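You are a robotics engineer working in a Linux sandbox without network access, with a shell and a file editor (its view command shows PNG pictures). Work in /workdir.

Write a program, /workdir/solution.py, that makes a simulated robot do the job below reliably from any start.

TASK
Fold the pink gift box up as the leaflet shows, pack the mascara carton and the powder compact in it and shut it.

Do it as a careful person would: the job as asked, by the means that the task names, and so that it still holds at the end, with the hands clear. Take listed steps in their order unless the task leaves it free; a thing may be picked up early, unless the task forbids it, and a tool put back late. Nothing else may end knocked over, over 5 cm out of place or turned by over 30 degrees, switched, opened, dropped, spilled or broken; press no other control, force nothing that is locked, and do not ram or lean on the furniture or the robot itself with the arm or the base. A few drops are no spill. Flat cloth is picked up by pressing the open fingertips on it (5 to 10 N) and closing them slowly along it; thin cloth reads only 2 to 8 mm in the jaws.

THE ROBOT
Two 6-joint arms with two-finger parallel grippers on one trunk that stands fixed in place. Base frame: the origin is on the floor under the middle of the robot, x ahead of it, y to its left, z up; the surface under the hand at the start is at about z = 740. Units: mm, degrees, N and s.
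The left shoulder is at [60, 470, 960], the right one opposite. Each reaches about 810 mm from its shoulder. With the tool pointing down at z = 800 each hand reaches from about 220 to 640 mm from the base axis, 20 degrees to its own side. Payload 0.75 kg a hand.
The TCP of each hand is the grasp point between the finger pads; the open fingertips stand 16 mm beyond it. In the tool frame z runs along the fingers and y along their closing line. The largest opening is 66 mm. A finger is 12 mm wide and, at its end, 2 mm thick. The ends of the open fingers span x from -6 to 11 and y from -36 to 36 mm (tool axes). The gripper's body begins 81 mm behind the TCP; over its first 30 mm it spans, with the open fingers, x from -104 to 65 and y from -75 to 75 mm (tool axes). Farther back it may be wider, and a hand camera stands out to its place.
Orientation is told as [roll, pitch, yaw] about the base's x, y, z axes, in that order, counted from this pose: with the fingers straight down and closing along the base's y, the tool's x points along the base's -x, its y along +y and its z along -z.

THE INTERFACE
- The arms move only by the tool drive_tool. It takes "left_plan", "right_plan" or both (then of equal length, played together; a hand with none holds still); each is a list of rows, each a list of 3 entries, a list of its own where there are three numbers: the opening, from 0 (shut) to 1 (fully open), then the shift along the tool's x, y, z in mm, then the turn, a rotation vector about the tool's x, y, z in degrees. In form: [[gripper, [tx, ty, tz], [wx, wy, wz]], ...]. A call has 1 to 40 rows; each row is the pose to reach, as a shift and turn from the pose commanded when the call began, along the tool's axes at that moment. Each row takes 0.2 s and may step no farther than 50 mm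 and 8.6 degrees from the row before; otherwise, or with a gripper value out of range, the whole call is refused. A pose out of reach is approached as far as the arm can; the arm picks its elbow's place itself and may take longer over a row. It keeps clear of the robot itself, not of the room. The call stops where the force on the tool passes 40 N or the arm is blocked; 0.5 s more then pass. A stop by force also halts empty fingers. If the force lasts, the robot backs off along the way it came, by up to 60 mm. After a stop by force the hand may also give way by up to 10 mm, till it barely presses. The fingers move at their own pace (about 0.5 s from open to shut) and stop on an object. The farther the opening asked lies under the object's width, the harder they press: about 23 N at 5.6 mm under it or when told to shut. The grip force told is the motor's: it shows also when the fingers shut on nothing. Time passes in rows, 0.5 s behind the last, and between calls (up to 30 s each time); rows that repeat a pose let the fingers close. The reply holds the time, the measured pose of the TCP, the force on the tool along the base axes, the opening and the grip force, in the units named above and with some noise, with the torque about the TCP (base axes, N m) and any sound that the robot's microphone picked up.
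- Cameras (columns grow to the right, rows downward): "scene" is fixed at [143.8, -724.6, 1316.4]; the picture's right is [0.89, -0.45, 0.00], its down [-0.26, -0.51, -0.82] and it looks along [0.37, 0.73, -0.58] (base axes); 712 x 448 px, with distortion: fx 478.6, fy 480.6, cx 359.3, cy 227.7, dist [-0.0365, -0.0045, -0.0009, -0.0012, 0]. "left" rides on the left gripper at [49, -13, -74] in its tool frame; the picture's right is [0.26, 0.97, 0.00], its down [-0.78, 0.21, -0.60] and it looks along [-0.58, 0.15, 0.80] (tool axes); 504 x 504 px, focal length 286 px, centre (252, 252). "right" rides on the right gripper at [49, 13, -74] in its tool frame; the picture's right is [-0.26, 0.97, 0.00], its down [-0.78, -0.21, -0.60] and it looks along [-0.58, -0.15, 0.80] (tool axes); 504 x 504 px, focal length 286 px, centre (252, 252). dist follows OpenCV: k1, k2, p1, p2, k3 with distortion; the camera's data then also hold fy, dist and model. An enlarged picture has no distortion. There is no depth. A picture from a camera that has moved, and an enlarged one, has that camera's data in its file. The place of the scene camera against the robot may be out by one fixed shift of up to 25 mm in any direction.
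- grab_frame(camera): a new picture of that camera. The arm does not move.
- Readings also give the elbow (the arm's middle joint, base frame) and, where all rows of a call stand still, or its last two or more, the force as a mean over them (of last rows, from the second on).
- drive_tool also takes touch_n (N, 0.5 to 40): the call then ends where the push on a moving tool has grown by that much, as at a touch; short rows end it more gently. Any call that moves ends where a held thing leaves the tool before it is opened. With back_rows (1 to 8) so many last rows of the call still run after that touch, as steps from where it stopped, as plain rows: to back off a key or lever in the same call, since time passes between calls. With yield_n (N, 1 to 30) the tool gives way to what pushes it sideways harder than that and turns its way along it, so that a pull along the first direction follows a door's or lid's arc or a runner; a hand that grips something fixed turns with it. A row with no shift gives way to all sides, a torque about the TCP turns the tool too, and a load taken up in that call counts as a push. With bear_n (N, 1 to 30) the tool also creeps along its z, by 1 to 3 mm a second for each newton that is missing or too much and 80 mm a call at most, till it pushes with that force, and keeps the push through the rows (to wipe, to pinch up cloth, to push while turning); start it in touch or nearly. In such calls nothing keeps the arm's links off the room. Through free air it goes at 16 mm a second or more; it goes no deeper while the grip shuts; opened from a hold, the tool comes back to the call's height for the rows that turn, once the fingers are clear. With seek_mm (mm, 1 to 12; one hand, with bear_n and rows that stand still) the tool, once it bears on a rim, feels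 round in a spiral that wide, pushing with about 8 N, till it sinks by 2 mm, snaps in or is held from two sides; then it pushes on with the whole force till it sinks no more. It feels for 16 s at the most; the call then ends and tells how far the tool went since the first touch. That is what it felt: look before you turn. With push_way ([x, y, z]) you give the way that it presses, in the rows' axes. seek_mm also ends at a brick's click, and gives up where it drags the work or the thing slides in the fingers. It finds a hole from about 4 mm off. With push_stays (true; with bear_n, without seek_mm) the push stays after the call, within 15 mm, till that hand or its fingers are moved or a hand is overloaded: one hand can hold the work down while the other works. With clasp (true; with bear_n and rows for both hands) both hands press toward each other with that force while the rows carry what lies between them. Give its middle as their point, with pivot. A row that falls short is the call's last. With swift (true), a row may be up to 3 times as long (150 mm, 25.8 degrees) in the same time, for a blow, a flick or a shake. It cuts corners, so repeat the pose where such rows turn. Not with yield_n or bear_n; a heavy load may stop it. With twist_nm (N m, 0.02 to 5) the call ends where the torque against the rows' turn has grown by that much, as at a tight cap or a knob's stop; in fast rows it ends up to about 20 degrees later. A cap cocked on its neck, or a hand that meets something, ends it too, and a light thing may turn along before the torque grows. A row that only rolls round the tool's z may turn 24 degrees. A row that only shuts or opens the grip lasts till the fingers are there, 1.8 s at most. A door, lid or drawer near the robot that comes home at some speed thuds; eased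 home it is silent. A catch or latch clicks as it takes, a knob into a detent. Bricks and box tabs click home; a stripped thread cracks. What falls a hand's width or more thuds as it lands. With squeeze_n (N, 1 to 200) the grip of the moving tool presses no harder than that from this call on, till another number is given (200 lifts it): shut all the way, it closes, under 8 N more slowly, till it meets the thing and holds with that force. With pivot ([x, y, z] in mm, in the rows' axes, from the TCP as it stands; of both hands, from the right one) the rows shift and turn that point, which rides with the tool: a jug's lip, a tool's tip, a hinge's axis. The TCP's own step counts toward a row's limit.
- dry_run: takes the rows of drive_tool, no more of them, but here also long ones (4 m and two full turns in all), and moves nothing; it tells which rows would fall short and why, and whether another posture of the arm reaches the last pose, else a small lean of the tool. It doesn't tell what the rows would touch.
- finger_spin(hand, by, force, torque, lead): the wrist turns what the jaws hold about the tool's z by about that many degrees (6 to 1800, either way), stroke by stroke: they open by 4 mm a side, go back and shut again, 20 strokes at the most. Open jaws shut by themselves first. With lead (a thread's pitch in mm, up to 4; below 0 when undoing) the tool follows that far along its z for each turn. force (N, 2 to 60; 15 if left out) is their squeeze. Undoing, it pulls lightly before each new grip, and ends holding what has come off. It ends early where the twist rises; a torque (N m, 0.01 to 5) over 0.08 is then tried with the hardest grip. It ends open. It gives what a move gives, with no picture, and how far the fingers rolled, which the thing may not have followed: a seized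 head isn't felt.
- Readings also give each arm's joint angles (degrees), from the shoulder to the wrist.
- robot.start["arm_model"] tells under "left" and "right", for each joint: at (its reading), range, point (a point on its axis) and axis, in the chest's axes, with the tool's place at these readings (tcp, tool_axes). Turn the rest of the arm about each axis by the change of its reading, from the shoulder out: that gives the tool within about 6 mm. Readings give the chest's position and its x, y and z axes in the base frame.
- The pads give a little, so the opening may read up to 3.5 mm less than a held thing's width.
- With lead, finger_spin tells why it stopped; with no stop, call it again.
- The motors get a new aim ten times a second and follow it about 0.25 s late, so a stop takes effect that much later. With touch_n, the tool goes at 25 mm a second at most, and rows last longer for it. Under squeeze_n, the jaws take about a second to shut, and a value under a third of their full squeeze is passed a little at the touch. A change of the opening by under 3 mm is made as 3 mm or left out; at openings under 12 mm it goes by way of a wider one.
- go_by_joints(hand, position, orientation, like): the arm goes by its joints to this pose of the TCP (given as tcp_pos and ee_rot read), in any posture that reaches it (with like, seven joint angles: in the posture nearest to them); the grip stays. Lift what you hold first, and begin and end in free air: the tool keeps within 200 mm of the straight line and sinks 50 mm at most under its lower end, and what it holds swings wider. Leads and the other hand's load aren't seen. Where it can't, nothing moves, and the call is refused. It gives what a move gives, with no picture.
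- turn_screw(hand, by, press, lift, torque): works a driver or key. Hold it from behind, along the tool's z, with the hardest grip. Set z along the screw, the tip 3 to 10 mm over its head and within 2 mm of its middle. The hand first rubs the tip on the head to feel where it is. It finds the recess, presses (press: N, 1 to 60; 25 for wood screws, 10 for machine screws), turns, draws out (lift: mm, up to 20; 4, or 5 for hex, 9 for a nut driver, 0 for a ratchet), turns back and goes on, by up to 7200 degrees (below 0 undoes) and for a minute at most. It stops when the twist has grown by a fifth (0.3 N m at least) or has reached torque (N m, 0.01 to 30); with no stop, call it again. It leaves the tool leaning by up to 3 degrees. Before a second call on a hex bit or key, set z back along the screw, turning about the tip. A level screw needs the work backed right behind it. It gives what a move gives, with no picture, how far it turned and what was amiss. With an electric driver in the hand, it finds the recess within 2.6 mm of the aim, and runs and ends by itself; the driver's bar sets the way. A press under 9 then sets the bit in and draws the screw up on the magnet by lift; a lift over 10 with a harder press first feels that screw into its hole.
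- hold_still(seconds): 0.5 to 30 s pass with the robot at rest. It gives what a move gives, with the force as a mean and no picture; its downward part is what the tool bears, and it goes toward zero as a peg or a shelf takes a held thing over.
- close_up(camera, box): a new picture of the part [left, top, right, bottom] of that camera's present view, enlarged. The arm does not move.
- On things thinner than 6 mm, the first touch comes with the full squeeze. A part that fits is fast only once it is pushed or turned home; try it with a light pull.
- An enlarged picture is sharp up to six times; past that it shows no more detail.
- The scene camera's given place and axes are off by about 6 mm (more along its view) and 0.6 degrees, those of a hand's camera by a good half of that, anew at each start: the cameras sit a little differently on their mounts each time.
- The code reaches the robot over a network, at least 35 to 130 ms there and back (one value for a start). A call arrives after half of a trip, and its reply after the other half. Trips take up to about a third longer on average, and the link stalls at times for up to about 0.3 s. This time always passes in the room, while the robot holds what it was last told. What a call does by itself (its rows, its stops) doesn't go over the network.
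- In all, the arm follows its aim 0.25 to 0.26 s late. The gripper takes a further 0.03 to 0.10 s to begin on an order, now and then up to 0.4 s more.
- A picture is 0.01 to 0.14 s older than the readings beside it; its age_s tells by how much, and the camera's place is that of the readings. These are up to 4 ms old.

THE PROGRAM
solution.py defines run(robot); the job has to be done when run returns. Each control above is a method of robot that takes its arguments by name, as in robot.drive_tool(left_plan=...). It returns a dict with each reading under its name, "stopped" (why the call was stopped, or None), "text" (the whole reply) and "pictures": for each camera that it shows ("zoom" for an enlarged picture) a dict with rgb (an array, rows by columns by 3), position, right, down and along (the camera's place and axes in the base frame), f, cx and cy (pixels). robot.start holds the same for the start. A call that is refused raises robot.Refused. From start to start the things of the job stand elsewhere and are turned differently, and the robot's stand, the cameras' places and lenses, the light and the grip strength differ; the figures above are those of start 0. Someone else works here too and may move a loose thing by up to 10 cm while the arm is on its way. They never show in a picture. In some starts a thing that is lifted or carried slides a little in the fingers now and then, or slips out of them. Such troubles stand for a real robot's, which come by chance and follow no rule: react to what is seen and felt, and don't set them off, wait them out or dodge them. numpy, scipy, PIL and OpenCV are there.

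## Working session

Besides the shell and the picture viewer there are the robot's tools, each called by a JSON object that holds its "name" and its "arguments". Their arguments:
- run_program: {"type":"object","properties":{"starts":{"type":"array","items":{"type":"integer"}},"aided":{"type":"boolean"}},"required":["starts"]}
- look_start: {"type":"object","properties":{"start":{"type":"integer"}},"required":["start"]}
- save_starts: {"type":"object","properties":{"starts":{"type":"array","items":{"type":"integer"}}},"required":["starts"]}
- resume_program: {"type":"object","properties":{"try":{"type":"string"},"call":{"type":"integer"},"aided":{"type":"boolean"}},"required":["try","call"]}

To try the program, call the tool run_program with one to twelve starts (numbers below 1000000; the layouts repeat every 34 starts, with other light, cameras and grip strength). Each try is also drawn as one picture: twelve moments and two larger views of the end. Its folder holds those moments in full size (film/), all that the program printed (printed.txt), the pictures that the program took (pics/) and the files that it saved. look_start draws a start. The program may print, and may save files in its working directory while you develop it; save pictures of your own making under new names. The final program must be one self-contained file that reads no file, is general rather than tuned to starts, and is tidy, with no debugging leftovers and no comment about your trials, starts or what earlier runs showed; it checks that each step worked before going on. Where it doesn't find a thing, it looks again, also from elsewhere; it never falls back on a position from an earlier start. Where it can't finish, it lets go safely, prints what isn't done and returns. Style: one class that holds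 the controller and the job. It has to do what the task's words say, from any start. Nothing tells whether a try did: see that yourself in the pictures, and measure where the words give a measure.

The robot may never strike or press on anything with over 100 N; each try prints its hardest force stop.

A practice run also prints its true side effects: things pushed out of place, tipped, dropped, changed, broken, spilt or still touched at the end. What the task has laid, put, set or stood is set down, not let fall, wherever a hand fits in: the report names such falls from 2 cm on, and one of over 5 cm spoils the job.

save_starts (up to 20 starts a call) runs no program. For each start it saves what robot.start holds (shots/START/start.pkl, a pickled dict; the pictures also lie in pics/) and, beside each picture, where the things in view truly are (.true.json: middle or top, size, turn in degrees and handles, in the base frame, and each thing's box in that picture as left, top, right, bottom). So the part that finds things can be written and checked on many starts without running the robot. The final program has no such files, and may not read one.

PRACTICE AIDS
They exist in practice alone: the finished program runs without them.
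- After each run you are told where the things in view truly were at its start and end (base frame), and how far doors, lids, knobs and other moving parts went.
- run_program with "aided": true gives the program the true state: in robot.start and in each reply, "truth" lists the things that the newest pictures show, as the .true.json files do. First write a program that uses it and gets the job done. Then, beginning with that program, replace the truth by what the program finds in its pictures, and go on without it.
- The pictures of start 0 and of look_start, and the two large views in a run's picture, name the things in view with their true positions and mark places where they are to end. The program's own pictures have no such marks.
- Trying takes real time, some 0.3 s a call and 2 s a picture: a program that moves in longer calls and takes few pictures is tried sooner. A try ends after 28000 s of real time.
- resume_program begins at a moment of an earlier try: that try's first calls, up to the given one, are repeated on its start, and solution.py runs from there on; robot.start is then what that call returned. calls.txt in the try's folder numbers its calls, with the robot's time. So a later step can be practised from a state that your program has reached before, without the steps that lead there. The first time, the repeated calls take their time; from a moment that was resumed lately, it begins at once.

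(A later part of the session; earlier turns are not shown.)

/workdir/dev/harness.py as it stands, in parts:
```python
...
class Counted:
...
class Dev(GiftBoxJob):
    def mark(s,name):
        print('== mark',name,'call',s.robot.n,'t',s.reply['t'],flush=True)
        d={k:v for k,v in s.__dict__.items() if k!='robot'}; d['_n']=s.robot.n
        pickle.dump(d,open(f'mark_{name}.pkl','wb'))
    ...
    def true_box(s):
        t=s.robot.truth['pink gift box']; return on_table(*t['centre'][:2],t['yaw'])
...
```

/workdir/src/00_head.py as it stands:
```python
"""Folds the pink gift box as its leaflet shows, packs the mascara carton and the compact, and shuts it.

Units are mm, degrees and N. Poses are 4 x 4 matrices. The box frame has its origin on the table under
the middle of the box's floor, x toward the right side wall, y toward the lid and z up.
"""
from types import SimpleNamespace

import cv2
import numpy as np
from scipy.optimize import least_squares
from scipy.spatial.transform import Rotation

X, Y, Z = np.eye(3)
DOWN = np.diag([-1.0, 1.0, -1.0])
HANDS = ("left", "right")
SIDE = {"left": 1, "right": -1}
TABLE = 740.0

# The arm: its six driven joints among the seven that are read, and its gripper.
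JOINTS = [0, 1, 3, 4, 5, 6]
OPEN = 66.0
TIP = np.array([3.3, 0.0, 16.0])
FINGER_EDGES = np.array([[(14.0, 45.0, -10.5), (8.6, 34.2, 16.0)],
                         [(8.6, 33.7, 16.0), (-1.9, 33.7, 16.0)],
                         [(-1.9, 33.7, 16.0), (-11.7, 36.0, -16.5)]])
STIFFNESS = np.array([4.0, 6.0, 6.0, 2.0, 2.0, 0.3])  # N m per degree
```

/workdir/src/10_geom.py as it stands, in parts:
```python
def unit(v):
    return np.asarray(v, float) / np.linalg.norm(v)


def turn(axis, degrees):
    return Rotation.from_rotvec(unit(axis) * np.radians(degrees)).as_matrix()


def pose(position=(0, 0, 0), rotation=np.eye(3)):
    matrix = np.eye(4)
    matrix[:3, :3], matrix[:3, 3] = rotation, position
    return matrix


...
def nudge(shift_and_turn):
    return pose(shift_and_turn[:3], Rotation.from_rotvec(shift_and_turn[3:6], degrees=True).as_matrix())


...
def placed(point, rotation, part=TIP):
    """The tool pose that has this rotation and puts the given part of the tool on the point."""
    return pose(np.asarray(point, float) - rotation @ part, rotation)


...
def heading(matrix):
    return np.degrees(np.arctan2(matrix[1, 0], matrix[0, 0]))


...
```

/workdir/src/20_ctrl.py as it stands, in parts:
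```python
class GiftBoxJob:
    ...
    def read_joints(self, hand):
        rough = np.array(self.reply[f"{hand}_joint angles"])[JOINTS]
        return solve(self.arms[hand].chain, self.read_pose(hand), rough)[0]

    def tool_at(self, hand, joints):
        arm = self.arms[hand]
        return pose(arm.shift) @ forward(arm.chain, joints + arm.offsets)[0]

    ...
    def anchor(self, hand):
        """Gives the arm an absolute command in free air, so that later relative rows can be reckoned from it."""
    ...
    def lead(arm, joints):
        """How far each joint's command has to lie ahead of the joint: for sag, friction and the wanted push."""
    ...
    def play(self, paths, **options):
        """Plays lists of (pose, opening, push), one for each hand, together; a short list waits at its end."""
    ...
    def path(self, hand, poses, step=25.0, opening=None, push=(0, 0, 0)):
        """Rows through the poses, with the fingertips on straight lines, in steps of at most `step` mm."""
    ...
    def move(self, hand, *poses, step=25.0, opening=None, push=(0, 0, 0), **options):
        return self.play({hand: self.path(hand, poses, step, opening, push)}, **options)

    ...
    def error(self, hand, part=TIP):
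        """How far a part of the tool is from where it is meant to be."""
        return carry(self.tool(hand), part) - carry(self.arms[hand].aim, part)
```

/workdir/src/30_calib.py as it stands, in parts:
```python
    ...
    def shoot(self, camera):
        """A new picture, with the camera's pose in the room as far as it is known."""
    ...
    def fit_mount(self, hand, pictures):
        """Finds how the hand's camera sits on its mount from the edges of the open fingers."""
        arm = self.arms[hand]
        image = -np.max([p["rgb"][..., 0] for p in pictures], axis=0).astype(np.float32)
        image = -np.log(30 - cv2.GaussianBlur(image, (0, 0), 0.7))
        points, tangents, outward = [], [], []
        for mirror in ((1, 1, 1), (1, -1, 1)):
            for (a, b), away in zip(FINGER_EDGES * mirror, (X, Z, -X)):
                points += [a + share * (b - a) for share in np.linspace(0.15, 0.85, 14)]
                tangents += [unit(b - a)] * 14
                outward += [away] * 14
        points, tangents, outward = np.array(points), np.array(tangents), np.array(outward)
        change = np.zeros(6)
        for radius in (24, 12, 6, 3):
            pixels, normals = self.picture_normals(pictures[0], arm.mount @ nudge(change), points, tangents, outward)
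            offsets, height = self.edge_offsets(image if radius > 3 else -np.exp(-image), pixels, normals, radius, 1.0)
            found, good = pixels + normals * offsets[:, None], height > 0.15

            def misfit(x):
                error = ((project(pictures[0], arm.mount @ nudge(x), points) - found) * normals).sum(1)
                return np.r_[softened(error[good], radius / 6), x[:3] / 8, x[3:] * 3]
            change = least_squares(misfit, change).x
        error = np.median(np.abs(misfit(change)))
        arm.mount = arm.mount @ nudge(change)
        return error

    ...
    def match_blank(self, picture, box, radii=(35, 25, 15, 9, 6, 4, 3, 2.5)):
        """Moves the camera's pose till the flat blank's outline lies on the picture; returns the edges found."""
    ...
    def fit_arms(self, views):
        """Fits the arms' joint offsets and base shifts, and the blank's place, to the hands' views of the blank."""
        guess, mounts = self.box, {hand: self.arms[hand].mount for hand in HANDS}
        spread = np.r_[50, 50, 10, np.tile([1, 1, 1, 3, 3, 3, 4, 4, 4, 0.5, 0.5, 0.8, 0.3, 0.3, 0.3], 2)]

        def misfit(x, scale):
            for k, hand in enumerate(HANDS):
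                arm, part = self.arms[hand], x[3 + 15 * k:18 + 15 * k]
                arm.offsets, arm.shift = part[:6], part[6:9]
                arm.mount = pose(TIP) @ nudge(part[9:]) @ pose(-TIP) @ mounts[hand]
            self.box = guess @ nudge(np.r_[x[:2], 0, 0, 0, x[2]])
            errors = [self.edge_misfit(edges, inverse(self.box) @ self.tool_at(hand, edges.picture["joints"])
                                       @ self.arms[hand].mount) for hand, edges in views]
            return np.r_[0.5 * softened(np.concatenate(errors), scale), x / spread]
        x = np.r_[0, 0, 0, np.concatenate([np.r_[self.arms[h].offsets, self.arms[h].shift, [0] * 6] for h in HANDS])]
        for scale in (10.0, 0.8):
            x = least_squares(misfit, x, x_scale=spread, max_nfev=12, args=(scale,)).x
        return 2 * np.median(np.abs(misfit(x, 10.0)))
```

```bash
cd /workdir/dev; python3 - <<'E'
s=open('../src/00_head.py').read()
a=s.index('FINGER_EDGES'); b=s.index('STIFFNESS')
s=s[:a]+'''FINGER_EDGES = np.array([[(13.8, 44.1, -10.0), (8.5, 33.5, 16.0)],
                         [(8.5, 33.0, 16.0), (-1.8, 33.0, 16.0)],
                         [(-1.8, 33.0, 16.0), (-11.4, 35.3, -15.9)]])
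'''+s[b:]
open('../src/00_head.py','w').write(s)
s=open('../src/30_calib.py').read()
s=s.replace("[1, 1, 1, 3, 3, 3, 4, 4, 4, 0.5, 0.5, 0.8, 0.3, 0.3, 0.3]","[1, 0.5, 0.5, 3, 3, 3, 1.5, 1, 1.5, 0.3, 0.3, 0.3, 0.3, 0.3, 0.3]")
open('../src/30_calib.py','w').write(s)
E
python3 t1.py | grep -v mount
cat > ../src/35_survey.py <<'E'
    def viewpoint(self, hand, target, yaw, lean, distance):
        """The tool pose whose camera sees the target above the fingertips; the tool leans toward its shoulder."""
        rotation = turn(X, -SIDE[hand] * lean[0]) @ turn(Y, lean[1]) @ turn(Z, yaw) @ DOWN
        mount = self.arms[hand].mount
        sight = unit(mount[:3, :3] @ (0, -0.35, 1))
        return placed(target, rotation, mount[:3, 3] + distance * sight)

    def rest(self, hand):
        return placed((300, SIDE[hand] * 330, 930), DOWN)

    def calibrate(self):
        """Shows the flat blank to each hand's camera from several sides and fits the arms to what they see."""
        views = []
        for hand in HANDS:
            side = SIDE[hand]
            pictures = []
            for place, yaw, lean, distance in (((0, 40), 0, (10, 0), 330), ((0, 30), -70, (15, 10), 270),
                                               ((20, -20), -30, (35, -15), 250), ((-30, 0), 20, (0, 15), 250),
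                                               ((0, -20), 75, (25, 0), 270)):
                target = self.box[:3, 3] + (place[0], side * place[1], 0)
                self.move(hand, self.viewpoint(hand, target, side * yaw, lean, distance))
                pictures.append(self.shoot(hand))
            self.move(hand, self.rest(hand))
            self.fit_mount(hand, pictures)
            for picture in pictures:
                picture["pose"] = self.tool_at(hand, picture["joints"]) @ self.arms[hand].mount
                edges = self.match_blank(picture, self.box)
                if edges:
                    views.append((hand, edges))
        print(len(views), self.fit_arms(views))
        for hand in HANDS:
            self.arms[hand].aim = self.tool_at(hand, self.arms[hand].joints)

E
cat > ../solution.py <<'E'
import sys; sys.path.insert(0,'/workdir/dev')
from harness import *
def run(robot):
    j=Dev(Counted(robot)); j._sc={k:v for k,v in robot.start['pictures']['scene'].items() if k!='rgb'}; j.box=j.true_box()
    for h in HANDS: j.anchor(h)
    j.play({h:j.path(h,[j.rest(h)]) for h in HANDS})
    j.calibrate(); j.mark('cal')
    print(j.box[:3,3],heading(j.box),[(j.arms[h].offsets,j.arms[h].shift) for h in HANDS])
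    rng=np.random.default_rng(0); log=[]
    for k in range(60):
        if k%10==0:
            C={h:placed((rng.uniform(280,450),SIDE[h]*170,800),turn(X,-SIDE[h]*rng.uniform(0,30))@turn(Z,rng.uniform(-90,90))@DOWN) for h in HANDS}
            j.play({h:j.path(h,[C[h]]) for h in HANDS})
        st=[1,2,4,8][k%4]
        P={h:j.path(h,[pose(rng.normal(0,2.5*st**.7,3))@C[h]@nudge(np.r_[0,0,0,rng.normal(0,st**.5,3)])],step=st) for h in HANDS}
        j.play(P)
        for h in HANDS:
            a=j.arms[h]; log.append((h,st,a.joints,j.read_joints(h),a.sliding,j.lead(a,a.joints),j.error(h)))
        print(st,j.error('left'),j.error('right'))
    pickle.dump(log,open('log.pkl','wb'))
E
```

```text
11 43 0.21409703236454947 [5.53 3.46] 0.5106072084259949 4.730155944824219
   [-0.7   0.35 -0.39  0.31  0.25  2.81] [ 0.22 -0.13  0.52] [-0.22 -0.21 -0.  ]
   [ 0.88  0.28 -0.62 -0.99 -2.39 -1.09] [-0.22  0.13 -1.78] [-0.16  0.17  0.29]
      10 0.15 [0.13 0.1  0.13 0.29 0.21 0.16] 1.2139322757720947
      10 0.17 [0.15 0.17 0.29 0.4  0.42 0.05] 1.040593147277832
      10 0.19 [0.16 0.06 0.09 0.06 0.17 0.25] 1.1310698986053467
14 44 0.26137329351447225 [ 2.85 -6.58] -0.21912575674062396 6.065860033035278
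   [-1.53 -0.1  -0.41  6.1  -1.27  1.07] [0.22 0.74 0.51] [ 0.16 -0.5   0.32]
   [ 0.09  0.2  -0.27 -2.31  0.58  2.76] [-0.22 -0.73 -1.3 ] [-0.36  0.31 -0.23]
      10 0.20 [0.54 0.22 0.29 0.31 0.25 0.12] 1.267552375793457
      10 0.25 [0.21 0.54 0.23 0.08 0.08 0.22] 1.1623165607452393
      10 0.20 [0.31 0.41 0.26 0.12 0.22 0.36] 1.0441136360168457
31 44 0.22012994410367842 [-2.13  2.54] 0.40734800409148875 4.873759984970093
   [-0.16  0.2  -0.2  -0.36  1.37  1.74] [-0.01  0.17  0.51] [ 0.3  -0.3   0.36]
   [-0.26  0.02 -0.19  1.37  0.49  0.99] [ 0.01 -0.18 -1.23] [-0.01  0.08  0.38]
      10 0.15 [0.1  0.1  0.27 0.07 0.14 0.34] 1.1297974586486816
      10 0.16 [0.38 0.21 0.06 0.43 0.38 0.32] 1.0862774848937988
      10 0.16 [0.22 0.18 0.17 0.4  0.07 0.18] 1.0497627258300781
```

{"name": "run_program", "arguments": {"starts": [31], "aided": true}}

```text
start 31: the program crashed; ended at 13 s after 9 calls; force stops 0; side effects: none; picture: runs/006_start31/film.png
truly, at the start (base frame, mm): pink gift box middle [386.0, -6.0, 741.0], turned -179.0 degrees; mascara carton middle [551.0, 197.0, 749.0], turned 11.0 degrees; pink gift box inside top [386.0, -8.0, 743.0], turned -179.0 degrees; powder compact middle [409.0, 224.0, 749.0], turned 161.0 degrees; pink gift box inner wall middle [383.0, 149.0, 741.0], turned to -0.0 degrees (shut 90.0, open 0.0); pink gift box wall top middle [383.0, 119.0, 741.0], turned to -0.0 degrees (shut 90.0, open 0.0); pink gift box front wall middle [384.0, 88.0, 741.0], turned to -0.0 degrees (shut 90.0, open 0.0); pink gift box back wall middle [388.0, -100.0, 741.0], turned to -0.0 degrees (shut 90.0, open 0.0); pink gift box right side middle [277.0, -8.0, 741.0], turned to -0.0 degrees (shut 90.0, open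 0.0); pink gift box right back ear middle [279.0, -101.0, 741.0], turned to 0.0 degrees (shut 90.0, open 0.0); pink gift box right front ear middle [275.0, 84.0, 741.0], turned to -0.0 degrees (shut 90.0, open 0.0); pink gift box left front ear middle [493.0, 89.0, 741.0], turned to -0.0 degrees (shut 90.0, open 0.0); pink gift box lid middle [390.0, -189.0, 741.0], turned to -0.0 degrees (shut 90.0, open 0.0); pink gift box left side middle [495.0, -4.0, 741.0], turned to -0.0 degrees (shut 90.0, open 0.0); pink gift box left back ear middle [497.0, -96.0, 741.0], turned to 0.0 degrees (shut 90.0, open 0.0); pink gift box right lid wing middle [292.0, -194.0, 741.0], turned to 0.0 degrees (shut 90.0, open 0.0)
truly, at the end (base frame, mm): pink gift box middle [386.0, -6.0, 741.0], turned -179.0 degrees; mascara carton middle [551.0, 197.0, 749.0], turned 11.0 degrees; pink gift box inside top [386.0, -8.0, 743.0], turned -179.0 degrees; powder compact middle [409.0, 224.0, 749.0], turned 161.0 degrees; pink gift box front wall middle [384.0, 88.0, 741.0], turned to -0.0 degrees (shut 90.0, open 0.0); pink gift box wall top middle [383.0, 119.0, 741.0], turned to -0.0 degrees (shut 90.0, open 0.0); pink gift box right front ear middle [275.0, 84.0, 741.0], turned to -0.0 degrees (shut 90.0, open 0.0); pink gift box inner wall middle [383.0, 149.0, 741.0], turned to -0.0 degrees (shut 90.0, open 0.0); pink gift box right side middle [277.0, -8.0, 741.0], turned to -0.0 degrees (shut 90.0, open 0.0); pink gift box left front ear middle [493.0, 89.0, 741.0], turned to -0.0 degrees (shut 90.0, open 0.0); pink gift box left side middle [495.0, -4.0, 741.0], turned to -0.0 degrees (shut 90.0, open 0.0); pink gift box back wall middle [388.0, -100.0, 741.0], turned to -0.0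 degrees (shut 90.0, open 0.0); pink gift box right back ear middle [279.0, -101.0, 741.0], turned to 0.0 degrees (shut 90.0, open 0.0); pink gift box lid flap middle [391.0, -274.0, 741.0], turned to 0.0 degrees (shut 90.0, open 0.0); pink gift box right lid wing middle [292.0, -194.0, 741.0], turned to 0.0 degrees (shut 90.0, open 0.0); pink gift box left back ear middle [497.0, -96.0, 741.0], turned to 0.0 degrees (shut 90.0, open 0.0)
truly, parts that move: pink gift box inner wall turns from 90 (shut) to 0 (open) degrees: -0 at the start, -0 to -0 on the way, -0 at the end; pink gift box wall top turns from 90 (shut) to 0 (open) degrees: -0 at the start, -0 to -0 on the way, -0 at the end; pink gift box front wall turns from 90 (shut) to 0 (open) degrees: -0 at the start, -0 to -0 on the way, -0 at the end; pink gift box back wall turns from 90 (shut) to 0 (open) degrees: -0 at the start, -0 to -0 on the way, -0 at the end; pink gift box right side turns from 90 (shut) to 0 (open) degrees: -0 at the start, -0 to -0 on the way, -0 at the end; pink gift box right back ear turns from 90 (shut) to 0 (open) degrees: 0 at the start, 0 to 0 on the way, 0 at the end; pink gift box right front ear turns from 90 (shut) to 0 (open) degrees: -0 at the start, -0 to -0 on the way, -0 at the end; pink gift box left front ear turns from 90 (shut) to 0 (open) degrees: -0 at the start, -0 to -0 on the way, -0 at the end
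Traceback (most recent call last):
  File "solution.py", line 7, in run
    j.calibrate(); j.mark('cal')
    ~~~~~~~~~~~^^
  File "job", line 424, in calibrate
  File "job", line 268, in move
  File "job", line 247, in play
  File "job", line 229, in row
harness.GiftBoxJob.Stuck: the left hand can't reach [376. -12. 900.]
```

```bash
cd /workdir; ls; ls runs; wc -l src/*.py dev/harness.py; cat src/00_head.py src/05_box.py src/10_geom.py
```

```text
dev
geo.py
mont.py
ov.py
pics
rect.py
runs
shots
solution.py
src
start0
003_start11
004_start11
005_start11
005_start14
005_start31
006_start31
   27 src/00_head.py
   12 src/05_box.py
  121 src/10_geom.py
  117 src/20_ctrl.py
  126 src/30_calib.py
   33 src/35_survey.py
   37 dev/harness.py
  473 total
"""Folds the pink gift box as its leaflet shows, packs the mascara carton and the compact, and shuts it.

Units are mm, degrees and N. Poses are 4 x 4 matrices. The box frame has its origin on the table under
the middle of the box's floor, x toward the right side wall, y toward the lid and z up.
"""
from types import SimpleNamespace

import cv2
import numpy as np
from scipy.optimize import least_squares
from scipy.spatial.transform import Rotation

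X, Y, Z = np.eye(3)
DOWN = np.diag([-1.0, 1.0, -1.0])
HANDS = ("left", "right")
SIDE = {"left": 1, "right": -1}
TABLE = 740.0

# The arm: its six driven joints among the seven that are read, and its gripper.
JOINTS = [0, 1, 3, 4, 5, 6]
OPEN = 66.0
TIP = np.array([3.3, 0.0, 16.0])
FINGER_EDGES = np.array([[(13.8, 44.1, -10.0), (8.5, 33.5, 16.0)],
                         [(8.5, 33.0, 16.0), (-1.8, 33.0, 16.0)],
                         [(-1.8, 33.0, 16.0), (-11.4, 35.3, -15.9)]])
STIFFNESS = np.array([4.0, 6.0, 6.0, 2.0, 2.0, 0.3])  # N m per degree

# The blank, lying flat: the right half of its outline, and the slot in that half of the floor.
BOARD = 3.0
HALF_OUTLINE = [(0, -181.4), (27.7, -181.4), (29.3, -184.4), (60.5, -184.4), (62, -181.4), (75.7, -181.4),
                (78.9, -122), (82.9, -122), (82.9, -72), (81.5, -66.5), (81.5, -63.3), (84.6, -63.3),
                (84.6, -122.9), (124.6, -122.9), (134.5, -103), (134.5, -63.3), (136.4, -63.3), (136.4, 63.3),
                (134.5, 63.3), (134.5, 103), (124.6, 122.9), (84.6, 122.9), (84.6, 63.6), (81.4, 63.6),
                (81.4, 121.7), (77.3, 121.7), (77.3, 127.5), (85, 129.1), (95, 135.2), (105, 146.2),
                (114.7, 161.6), (123.3, 178), (123.3, 218.6), (77.1, 236.5), (77.1, 243.5), (71.8, 243.5),
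                (60, 290), (0, 290)]
OUTLINE = np.array(HALF_OUTLINE + [(-x, y) for x, y in HALF_OUTLINE[-2:0:-1]])
SLOT = np.array([(26.2, -62), (26.2, -57.5), (62.8, -57.5), (62.8, -62)])


def unit(v):
    return np.asarray(v, float) / np.linalg.norm(v)


def turn(axis, degrees):
    return Rotation.from_rotvec(unit(axis) * np.radians(degrees)).as_matrix()


def pose(position=(0, 0, 0), rotation=np.eye(3)):
    matrix = np.eye(4)
    matrix[:3, :3], matrix[:3, 3] = rotation, position
    return matrix


def inverse(matrix):
    return pose(-matrix[:3, :3].T @ matrix[:3, 3], matrix[:3, :3].T)


def carry(matrix, points):
    return np.asarray(points, float) @ matrix[:3, :3].T + matrix[:3, 3]


def rotation_vector(matrix):
    return Rotation.from_matrix(matrix[:3, :3]).as_rotvec(degrees=True)


def nudge(shift_and_turn):
    return pose(shift_and_turn[:3], Rotation.from_rotvec(shift_and_turn[3:6], degrees=True).as_matrix())


def about(point, axis, degrees):
    rotation = turn(axis, degrees)
    return pose(np.asarray(point, float) - rotation @ point, rotation)


def placed(point, rotation, part=TIP):
    """The tool pose that has this rotation and puts the given part of the tool on the point."""
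    return pose(np.asarray(point, float) - rotation @ part, rotation)


def blend(first, last, share, part=TIP):
    rotation = first[:3, :3] @ Rotation.from_rotvec(share * rotation_vector(inverse(first) @ last),
                                                    degrees=True).as_matrix()
    return placed((1 - share) * carry(first, part) + share * carry(last, part), rotation, part)


def on_table(x, y, yaw):
    return pose((x, y, TABLE), turn(Z, yaw))


def heading(matrix):
    return np.degrees(np.arctan2(matrix[1, 0], matrix[0, 0]))


def wrapped(degrees):
    return (degrees + 180) % 360 - 180


def softened(errors, scale):
    """Errors shrunk beyond the scale, so that a least-squares fit isn't led by stray ones."""
    return errors / (1 + (errors / scale) ** 2) ** 0.3


def make_chain(model, chest):
    axes = np.array([unit(model["axis"][j]) for j in JOINTS])
    cross = np.array([np.cross(np.eye(3), axis) for axis in axes])
    tool = pose(np.add(model["tcp"], chest), Rotation.from_matrix(np.transpose(model["tool_axes"])).as_matrix())
    return SimpleNamespace(at=np.array(model["at"])[JOINTS], range=np.array(model["range"])[JOINTS], axes=axes,
                           points=np.array(model["point"])[JOINTS] + chest, cross=cross, tool=tool)


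def forward(chain, joints):
    """The tool's pose, and a point on each joint's axis with that axis."""
    angles = np.radians(joints - chain.at)[:, None, None]
    turns = np.eye(3) + np.sin(angles) * chain.cross + (1 - np.cos(angles)) * (chain.cross @ chain.cross)
    rotation, shift, points, axes = np.eye(3), np.zeros(3), np.empty((6, 3)), np.empty((6, 3))
    for j in range(6):
        points[j], axes[j] = rotation @ chain.points[j] + shift, rotation @ chain.axes[j]
        rotation = rotation @ turns[j]
        shift = points[j] - rotation @ chain.points[j]
    return pose(shift, rotation) @ chain.tool, points, axes


def solve(chain, target, joints):
    """Joint angles near the given ones that reach the target, and by how much they miss it."""
    for _ in range(40):
        tool, points, axes = forward(chain, joints)
        error = np.r_[target[:3, 3] - tool[:3, 3], 3 * rotation_vector(target[:3, :3] @ tool[:3, :3].T)]
        if np.linalg.norm(error) < 0.02:
            break
        jacobian = np.vstack([np.radians(np.cross(axes, tool[:3, 3] - points).T), 3 * axes.T])
        step = np.linalg.solve(jacobian.T @ jacobian + 0.01 * np.eye(6), jacobian.T @ error)
        joints = np.clip(joints + step / max(1, np.abs(step).max() / 20), *chain.range.T)
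    return joints, np.linalg.norm(error)


def camera_pose(picture):
    axes = np.transpose([picture["right"], picture["down"], picture["along"]])
    return pose(picture["position"], Rotation.from_matrix(axes).as_matrix())


def project(picture, camera, points):
    """Pixel places of room points; those behind the camera come out far outside the picture."""
    local = carry(inverse(camera), points)
    depth = np.maximum(local[..., 2], 1.0)
    x, y = local[..., 0] / depth, local[..., 1] / depth
    if "dist" in picture:
        k1, k2, p1, p2, k3 = picture["dist"]
        r = np.minimum(x * x + y * y, 1.5)
        scale = 1 + r * (k1 + r * (k2 + r * k3))
        x, y = x * scale + 2 * p1 * x * y + p2 * (r + 2 * x * x), y * scale + p1 * (r + 2 * y * y) + 2 * p2 * x * y
    return np.stack([picture["f"] * x + picture["cx"] - 0.5,
                     picture.get("fy", picture["f"]) * y + picture["cy"] - 0.5], -1)


def sample(image, pixels):
    pixels = np.clip(pixels, -9, 9999).astype(np.float32)
    return cv2.remap(image, pixels[..., 0], pixels[..., 1], cv2.INTER_LINEAR,
                     borderMode=cv2.BORDER_CONSTANT, borderValue=(np.nan,) * 4)
```

```bash
cd /workdir; cat src/20_ctrl.py src/30_calib.py
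```

```text
class GiftBoxJob:
    """The controller of both arms and the job that they do."""

    class Stuck(Exception):
        """A step can't be completed."""

    def __init__(self, robot):
        self.robot = robot
        self.reply = robot.start
        self.arms = {}
        for hand in HANDS:
            chain = make_chain(robot.start["arm_model"][hand], robot.start["chest position"])
            mount = inverse(self.read_pose(hand)) @ camera_pose(robot.start["pictures"][hand])
            self.arms[hand] = SimpleNamespace(
                chain=chain, mount=mount, offsets=np.zeros(6), shift=np.zeros(3), command=self.read_pose(hand),
                aim=None, joints=chain.at, sliding=np.zeros(6), trim=np.zeros(6), opening=OPEN, push=np.zeros(3))

    # ---------------------------------------------------------------- where the hands are

    def read_pose(self, hand):
        rotation = Rotation.from_euler("xyz", self.reply[f"{hand}_ee_rot"], degrees=True).as_matrix()
        return pose(self.reply[f"{hand}_tcp_pos"], rotation @ DOWN)

    def read_joints(self, hand):
        rough = np.array(self.reply[f"{hand}_joint angles"])[JOINTS]
        return solve(self.arms[hand].chain, self.read_pose(hand), rough)[0]

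    def tool_at(self, hand, joints):
        arm = self.arms[hand]
        return pose(arm.shift) @ forward(arm.chain, joints + arm.offsets)[0]

    def tool(self, hand):
        """The tool's pose in the room, from the readings and the arm's calibration."""
        return self.tool_at(hand, self.read_joints(hand))

    def joints_for(self, hand, target, near):
        arm = self.arms[hand]
        joints, miss = solve(arm.chain, pose(-arm.shift) @ target, near + arm.offsets)
        return joints - arm.offsets, miss

    # ---------------------------------------------------------------- moving

    def anchor(self, hand):
        """Gives the arm an absolute command in free air, so that later relative rows can be reckoned from it."""
        arm = self.arms[hand]
        arm.joints = self.read_joints(hand)
        arm.command = forward(arm.chain, arm.joints + self.lead(arm, arm.joints))[0]
        angles = Rotation.from_matrix(arm.command[:3, :3] @ DOWN).as_euler("xyz", degrees=True)
        self.reply = self.robot.go_by_joints(hand=hand, position=arm.command[:3, 3].tolist(),
                                             orientation=angles.tolist())
        arm.aim = self.tool_at(hand, arm.joints)

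    @staticmethod
    def lead(arm, joints):
        """How far each joint's command has to lie ahead of the joint: for sag, friction and the wanted push."""
        tool, points, axes = forward(arm.chain, joints)
        reach = np.linalg.norm((0.5 * points[4] + 0.3 * points[2] + 0.2 * tool[:3, 3] - points[1])[:2]) / 400
        sag = np.array([0, -0.6 - 0.75 * reach, -0.45, 0, 0, 0])
        friction = np.array([0.2, 0.5 + 0.5 * reach, 0.55, 0.35, 0.45, 0.35])
        torque = np.cross(axes, carry(tool, TIP) - points) @ arm.push / 1000
        return sag + friction * arm.sliding + torque / STIFFNESS + arm.trim

    def row(self, hand, start, target, opening, push):
        """One row for drive_tool that brings the tool to the target, relative to the command `start`."""
        arm = self.arms[hand]
        joints, miss = self.joints_for(hand, target, arm.joints)
        if miss > 3:
            raise self.Stuck(f"the {hand} hand can't reach {np.round(target[:3, 3])}")
        step = joints - arm.joints
        arm.sliding = arm.sliding + (np.sign(step) - arm.sliding) * np.minimum(1, np.abs(step) / 0.08)
        arm.joints, arm.aim, arm.opening, arm.push = joints, target, opening, np.asarray(push, float)
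        command = forward(arm.chain, joints + self.lead(arm, joints))[0]
        change = inverse(arm.command) @ command
        excess = max(np.linalg.norm(change[:3, 3]) / 49, np.linalg.norm(rotation_vector(change)) / 8.4)
        arm.command = blend(arm.command, command, 1 / excess, np.zeros(3)) if excess > 1 else command
        relative = inverse(start) @ arm.command
        return [float(np.clip(opening / OPEN, 0, 1)), relative[:3, 3].tolist(), rotation_vector(relative).tolist()]

    def play(self, paths, **options):
        """Plays lists of (pose, opening, push), one for each hand, together; a short list waits at its end."""
        length = max(len(path) for path in paths.values())
        for first in range(0, length, 40):
            plans = {}
            for hand, path in paths.items():
                start = self.arms[hand].command
                plans[f"{hand}_plan"] = [self.row(hand, start, *path[min(k, len(path) - 1)])
                                         for k in range(first, min(first + 40, length))]
            self.reply = self.robot.drive_tool(**plans, **options)
            if self.reply["stopped"]:
                return False
        return True

    def path(self, hand, poses, step=25.0, opening=None, push=(0, 0, 0)):
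        """Rows through the poses, with the fingertips on straight lines, in steps of at most `step` mm."""
        arm = self.arms[hand]
        opening = arm.opening if opening is None else opening
        rows, last = [], arm.aim
        for target in poses:
            distance = np.linalg.norm(carry(target, TIP) - carry(last, TIP))
            angle = np.linalg.norm(rotation_vector(inverse(last) @ target))
            count = max(1, int(np.ceil(max(distance / step, angle / min(6.0, step)) - 0.01)))
            rows += [(blend(last, target, k / count), opening, push) for k in range(1, count + 1)]
            last = target
        return rows

    def move(self, hand, *poses, step=25.0, opening=None, push=(0, 0, 0), **options):
        return self.play({hand: self.path(hand, poses, step, opening, push)}, **options)

    def grip(self, hand, opening, **options):
        arm = self.arms[hand]
        return self.play({hand: [(arm.aim, opening, arm.push)] * 3}, **options)

    def error(self, hand, part=TIP):
        """How far a part of the tool is from where it is meant to be."""
        return carry(self.tool(hand), part) - carry(self.arms[hand].aim, part)

    # ---------------------------------------------------------------- seeing

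    def shoot(self, camera):
        """A new picture, with the camera's pose in the room as far as it is known."""
        picture = dict(self.robot.grab_frame(camera=camera)["pictures"][camera])
        if camera in HANDS:
            picture["joints"] = self.read_joints(camera)
            picture["pose"] = self.tool(camera) @ self.arms[camera].mount
        else:
            picture["pose"] = camera_pose(picture)
        return picture

    @staticmethod
    def edge_offsets(image, pixels, normals, radius, width=0.75):
        """Where, along each normal, the image falls most steeply: offsets in pixels and the height of the fall."""
        gap = int(round(8 * width))
        steps = np.arange(-radius - width, radius + width + 0.01, 0.25)
        profile = sample(image, pixels[:, None] + normals[:, None] * steps[None, :, None])
        fall = profile[:, :-gap] - profile[:, gap:]
        steps = (steps[:-gap] + steps[gap:]) / 2
        whole = np.isfinite(fall).all(1) if radius < 5 else np.isfinite(fall).any(1)
        fall = np.nan_to_num(fall)
        best = (fall * np.exp(-0.5 * (steps / (1.5 * radius)) ** 2)).argmax(1)
        height = fall[np.arange(len(best)), best]
        weights = np.clip(fall - 0.6 * height[:, None], 0, None) * (np.abs(steps - steps[best][:, None]) < 2) + 1e-9
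        inside = (best > 0) & (best < len(steps) - 1)
        return (weights * steps).sum(1) / weights.sum(1), height * (whole & inside)

    @staticmethod
    def picture_normals(picture, camera, points, tangents, outward):
        pixels = project(picture, camera, points)
        along = project(picture, camera, points + tangents) - pixels
        normals = along[:, ::-1] * (1, -1) / (np.linalg.norm(along, axis=1, keepdims=True) + 1e-9)
        return pixels, normals * np.sign(((project(picture, camera, points + outward) - pixels) * normals).sum(1))[:, None]

    def fit_mount(self, hand, pictures):
        """Finds how the hand's camera sits on its mount from the edges of the open fingers."""
        arm = self.arms[hand]
        image = -np.max([p["rgb"][..., 0] for p in pictures], axis=0).astype(np.float32)
        image = -np.log(30 - cv2.GaussianBlur(image, (0, 0), 0.7))
        points, tangents, outward = [], [], []
        for mirror in ((1, 1, 1), (1, -1, 1)):
            for (a, b), away in zip(FINGER_EDGES * mirror, (X, Z, -X)):
                points += [a + share * (b - a) for share in np.linspace(0.15, 0.85, 14)]
                tangents += [unit(b - a)] * 14
                outward += [away] * 14
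        points, tangents, outward = np.array(points), np.array(tangents), np.array(outward)
        change = np.zeros(6)
        for radius in (24, 12, 6, 3):
            pixels, normals = self.picture_normals(pictures[0], arm.mount @ nudge(change), points, tangents, outward)
            offsets, height = self.edge_offsets(image if radius > 3 else -np.exp(-image), pixels, normals, radius, 1.0)
            found, good = pixels + normals * offsets[:, None], height > 0.15

            def misfit(x):
                error = ((project(pictures[0], arm.mount @ nudge(x), points) - found) * normals).sum(1)
                return np.r_[softened(error[good], radius / 6), x[:3] / 8, x[3:] * 3]
            change = least_squares(misfit, change).x
        error = np.median(np.abs(misfit(change)))
        arm.mount = arm.mount @ nudge(change)
        return error

    @staticmethod
    def outline_points(spacing=3.0):
        """Points along the flat blank's cut edges, with their tangents and outward directions."""
        points, tangents = [], []
        for polygon in (OUTLINE, SLOT, SLOT[::-1] * (-1, 1)):
            for a, b in zip(polygon, np.roll(polygon, -1, 0)):
                count = int(np.linalg.norm(b - a) / spacing)
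                points += [(*(a + (b - a) * (k + 0.5) / count), BOARD) for k in range(count)]
                tangents += [(*unit(b - a), 0)] * count
        return np.array(points), np.array(tangents), np.cross(tangents, Z)

    @staticmethod
    def colour_maps(picture):
        """How pink and how blue each pixel is; the robot's own dark parts are blanked out."""
        smooth = cv2.GaussianBlur(picture["rgb"].astype(np.float32), (0, 0), 0.7)
        logs = np.log(smooth + 8)
        pink, blue = logs[..., 0] + logs[..., 2] - 2 * logs[..., 1], smooth[..., 2].copy()
        dark = (smooth[..., 0] < 0.42 * np.percentile(smooth[..., 0], 85)).astype(np.uint8)
        dark = cv2.dilate(cv2.morphologyEx(dark, cv2.MORPH_OPEN, np.ones((11, 11))), np.ones((7, 7))) > 0
        pink[dark], blue[dark] = np.nan, np.nan
        return pink, blue

    def match_blank(self, picture, box, radii=(35, 25, 15, 9, 6, 4, 3, 2.5)):
        """Moves the camera's pose till the flat blank's outline lies on the picture; returns the edges found."""
        points, tangents, outward = self.outline_points()
        pink, blue = self.colour_maps(picture)
        camera = inverse(box) @ picture["pose"]
        for radius in radii:
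            pixels, normals = self.picture_normals(picture, camera, points, tangents, outward)
            offsets, height = (self.edge_offsets(pink, pixels, normals, radius, 1.0) if radius > 5 else
                               self.edge_offsets(blue, pixels, normals, radius))
            good = height > (0.15 if radius > 5 else 14)
            if good.sum() < 60:
                return None
            edges = SimpleNamespace(points=points[good], normals=normals[good], picture=picture,
                                    found=(pixels + normals * offsets[:, None])[good])
            fit = least_squares(lambda x: np.r_[self.edge_misfit(edges, camera @ nudge(x)), x * 0.05], np.zeros(6),
                                loss="cauchy", f_scale=radius / 6)
            camera = camera @ nudge(fit.x)
        edges.camera = camera
        return edges if (np.abs(self.edge_misfit(edges, camera)) < 0.8).mean() > 0.7 else None

    @staticmethod
    def edge_misfit(edges, camera):
        return ((project(edges.picture, camera, edges.points) - edges.found) * edges.normals).sum(1)

    def fit_arms(self, views):
        """Fits the arms' joint offsets and base shifts, and the blank's place, to the hands' views of the blank."""
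        guess, mounts = self.box, {hand: self.arms[hand].mount for hand in HANDS}
        spread = np.r_[50, 50, 10, np.tile([1, 0.5, 0.5, 3, 3, 3, 1.5, 1, 1.5, 0.3, 0.3, 0.3, 0.3, 0.3, 0.3], 2)]

        def misfit(x, scale):
            for k, hand in enumerate(HANDS):
                arm, part = self.arms[hand], x[3 + 15 * k:18 + 15 * k]
                arm.offsets, arm.shift = part[:6], part[6:9]
                arm.mount = pose(TIP) @ nudge(part[9:]) @ pose(-TIP) @ mounts[hand]
            self.box = guess @ nudge(np.r_[x[:2], 0, 0, 0, x[2]])
            errors = [self.edge_misfit(edges, inverse(self.box) @ self.tool_at(hand, edges.picture["joints"])
                                       @ self.arms[hand].mount) for hand, edges in views]
            return np.r_[0.5 * softened(np.concatenate(errors), scale), x / spread]
        x = np.r_[0, 0, 0, np.concatenate([np.r_[self.arms[h].offsets, self.arms[h].shift, [0] * 6] for h in HANDS])]
        for scale in (10.0, 0.8):
            x = least_squares(misfit, x, x_scale=spread, max_nfev=12, args=(scale,)).x
        return 2 * np.median(np.abs(misfit(x, 10.0)))
```

```bash
cd /workdir; cat src/35_survey.py dev/harness.py solution.py
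```

```text
    def viewpoint(self, hand, target, yaw, lean, distance):
        """The tool pose whose camera sees the target above the fingertips; the tool leans toward its shoulder."""
        rotation = turn(X, -SIDE[hand] * lean[0]) @ turn(Y, lean[1]) @ turn(Z, yaw) @ DOWN
        mount = self.arms[hand].mount
        sight = unit(mount[:3, :3] @ (0, -0.35, 1))
        return placed(target, rotation, mount[:3, 3] + distance * sight)

    def rest(self, hand):
        return placed((300, SIDE[hand] * 330, 930), DOWN)

    def calibrate(self):
        """Shows the flat blank to each hand's camera from several sides and fits the arms to what they see."""
        views = []
        for hand in HANDS:
            side = SIDE[hand]
            pictures = []
            for place, yaw, lean, distance in (((0, 40), 0, (10, 0), 330), ((0, 30), -70, (15, 10), 270),
                                               ((20, -20), -30, (35, -15), 250), ((-30, 0), 20, (0, 15), 250),
                                               ((0, -20), 75, (25, 0), 270)):
                target = self.box[:3, 3] + (place[0], side * place[1], 0)
                self.move(hand, self.viewpoint(hand, target, side * yaw, lean, distance))
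                pictures.append(self.shoot(hand))
            self.move(hand, self.rest(hand))
            self.fit_mount(hand, pictures)
            for picture in pictures:
                picture["pose"] = self.tool_at(hand, picture["joints"]) @ self.arms[hand].mount
                edges = self.match_blank(picture, self.box)
                if edges:
                    views.append((hand, edges))
        print(len(views), self.fit_arms(views))
        for hand in HANDS:
            self.arms[hand].aim = self.tool_at(hand, self.arms[hand].joints)

"""Practice only: joins src/*.py, and adds checkpoints and logging."""
import glob,pickle,os,sys,json,time,copy
def source(): return ''.join(open(f).read() for f in sorted(glob.glob('/workdir/src/*.py')))
exec(compile(source(),'job','exec'),globals())
np.set_printoptions(precision=1,suppress=True,linewidth=200)
class Counted:
    def __init__(s,robot,n=0): s._r=robot; s.n=n; s.start=robot.start; s.Refused=robot.Refused; s.truth={}; s.note(robot.start)
    def note(s,r):
        for t in r.get('truth') or []: s.truth[t['name']]=dict(t,n=s.n)
    def __getattr__(s,a):
        def f(**kw):
            s.n+=1; r=getattr(s._r,a)(**kw); s.note(r)
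            if r.get('stopped'): print('STOP',s.n,r['stopped'])
            for k in r:
                if 'sound' in k or 'heard' in k: print('SOUND',s.n,k,r[k])
            return r
        return f
class Dev(GiftBoxJob):
    def mark(s,name):
        print('== mark',name,'call',s.robot.n,'t',s.reply['t'],flush=True)
        d={k:v for k,v in s.__dict__.items() if k!='robot'}; d['_n']=s.robot.n
        pickle.dump(d,open(f'mark_{name}.pkl','wb'))
    @classmethod
    def resume(cls,robot,path):
        d=pickle.load(open(path,'rb')); s=cls.__new__(cls); s.robot=Counted(robot,d.pop('_n')); s.__dict__.update(d); return s
    def true_box(s):
        t=s.robot.truth['pink gift box']; return on_table(*t['centre'][:2],t['yaw'])
    def angles(s,cam='scene'):
        if cam: s.robot.grab_frame(camera=cam)
        T=s.robot.truth; b=T['pink gift box']
        return ' '.join('%s=%d'%(''.join(w[0] for w in k.split()[3:]) if len(k.split())>4 else k.split()[3],t['now']) for k,t in sorted(T.items()) if 'now' in t and t['n']==s.robot.n)+' box %s %s tilt %s'%(b['centre'],b['yaw'],b.get('tilt'))
    def zoom(s,point,size=260):
        p=s.robot.start['pictures'].get('scene') if not hasattr(s,'_sc') else s._sc
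        u,v=project(p,camera_pose(p),np.array(point,float)); w=size*p['f']/np.linalg.norm(p['position']-point)
        return s.robot.close_up(camera='scene',box=[int(max(0,u-w*.8)),int(max(0,v-w/2)),int(min(712,u+w*.8)),int(min(448,v+w/2))])
    def say(s,hand,txt='',part=TIP):
        print(s.robot.n,hand,txt,'tip',carry(inverse(s.box)@s.tool(hand),part),'err',s.box[:3,:3].T@s.error(hand,part),'F',s.box[:3,:3].T@s.reply[hand+'_contact_force'],'w',s.reply[hand+'_width'],flush=True)
import sys; sys.path.insert(0,'/workdir/dev')
from harness import *
def run(robot):
    j=Dev(Counted(robot)); j._sc={k:v for k,v in robot.start['pictures']['scene'].items() if k!='rgb'}; j.box=j.true_box()
    for h in HANDS: j.anchor(h)
    j.play({h:j.path(h,[j.rest(h)]) for h in HANDS})
    j.calibrate(); j.mark('cal')
    print(j.box[:3,3],heading(j.box),[(j.arms[h].offsets,j.arms[h].shift) for h in HANDS])
    rng=np.random.default_rng(0); log=[]
    for k in range(60):
        if k%10==0:
            C={h:placed((rng.uniform(280,450),SIDE[h]*170,800),turn(X,-SIDE[h]*rng.uniform(0,30))@turn(Z,rng.uniform(-90,90))@DOWN) for h in HANDS}
            j.play({h:j.path(h,[C[h]]) for h in HANDS})
        st=[1,2,4,8][k%4]
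        P={h:j.path(h,[pose(rng.normal(0,2.5*st**.7,3))@C[h]@nudge(np.r_[0,0,0,rng.normal(0,st**.5,3)])],step=st) for h in HANDS}
        j.play(P)
        for h in HANDS:
            a=j.arms[h]; log.append((h,st,a.joints,j.read_joints(h),a.sliding,j.lead(a,a.joints),j.error(h)))
        print(st,j.error('left'),j.error('right'))
    pickle.dump(log,open('log.pkl','wb'))
```

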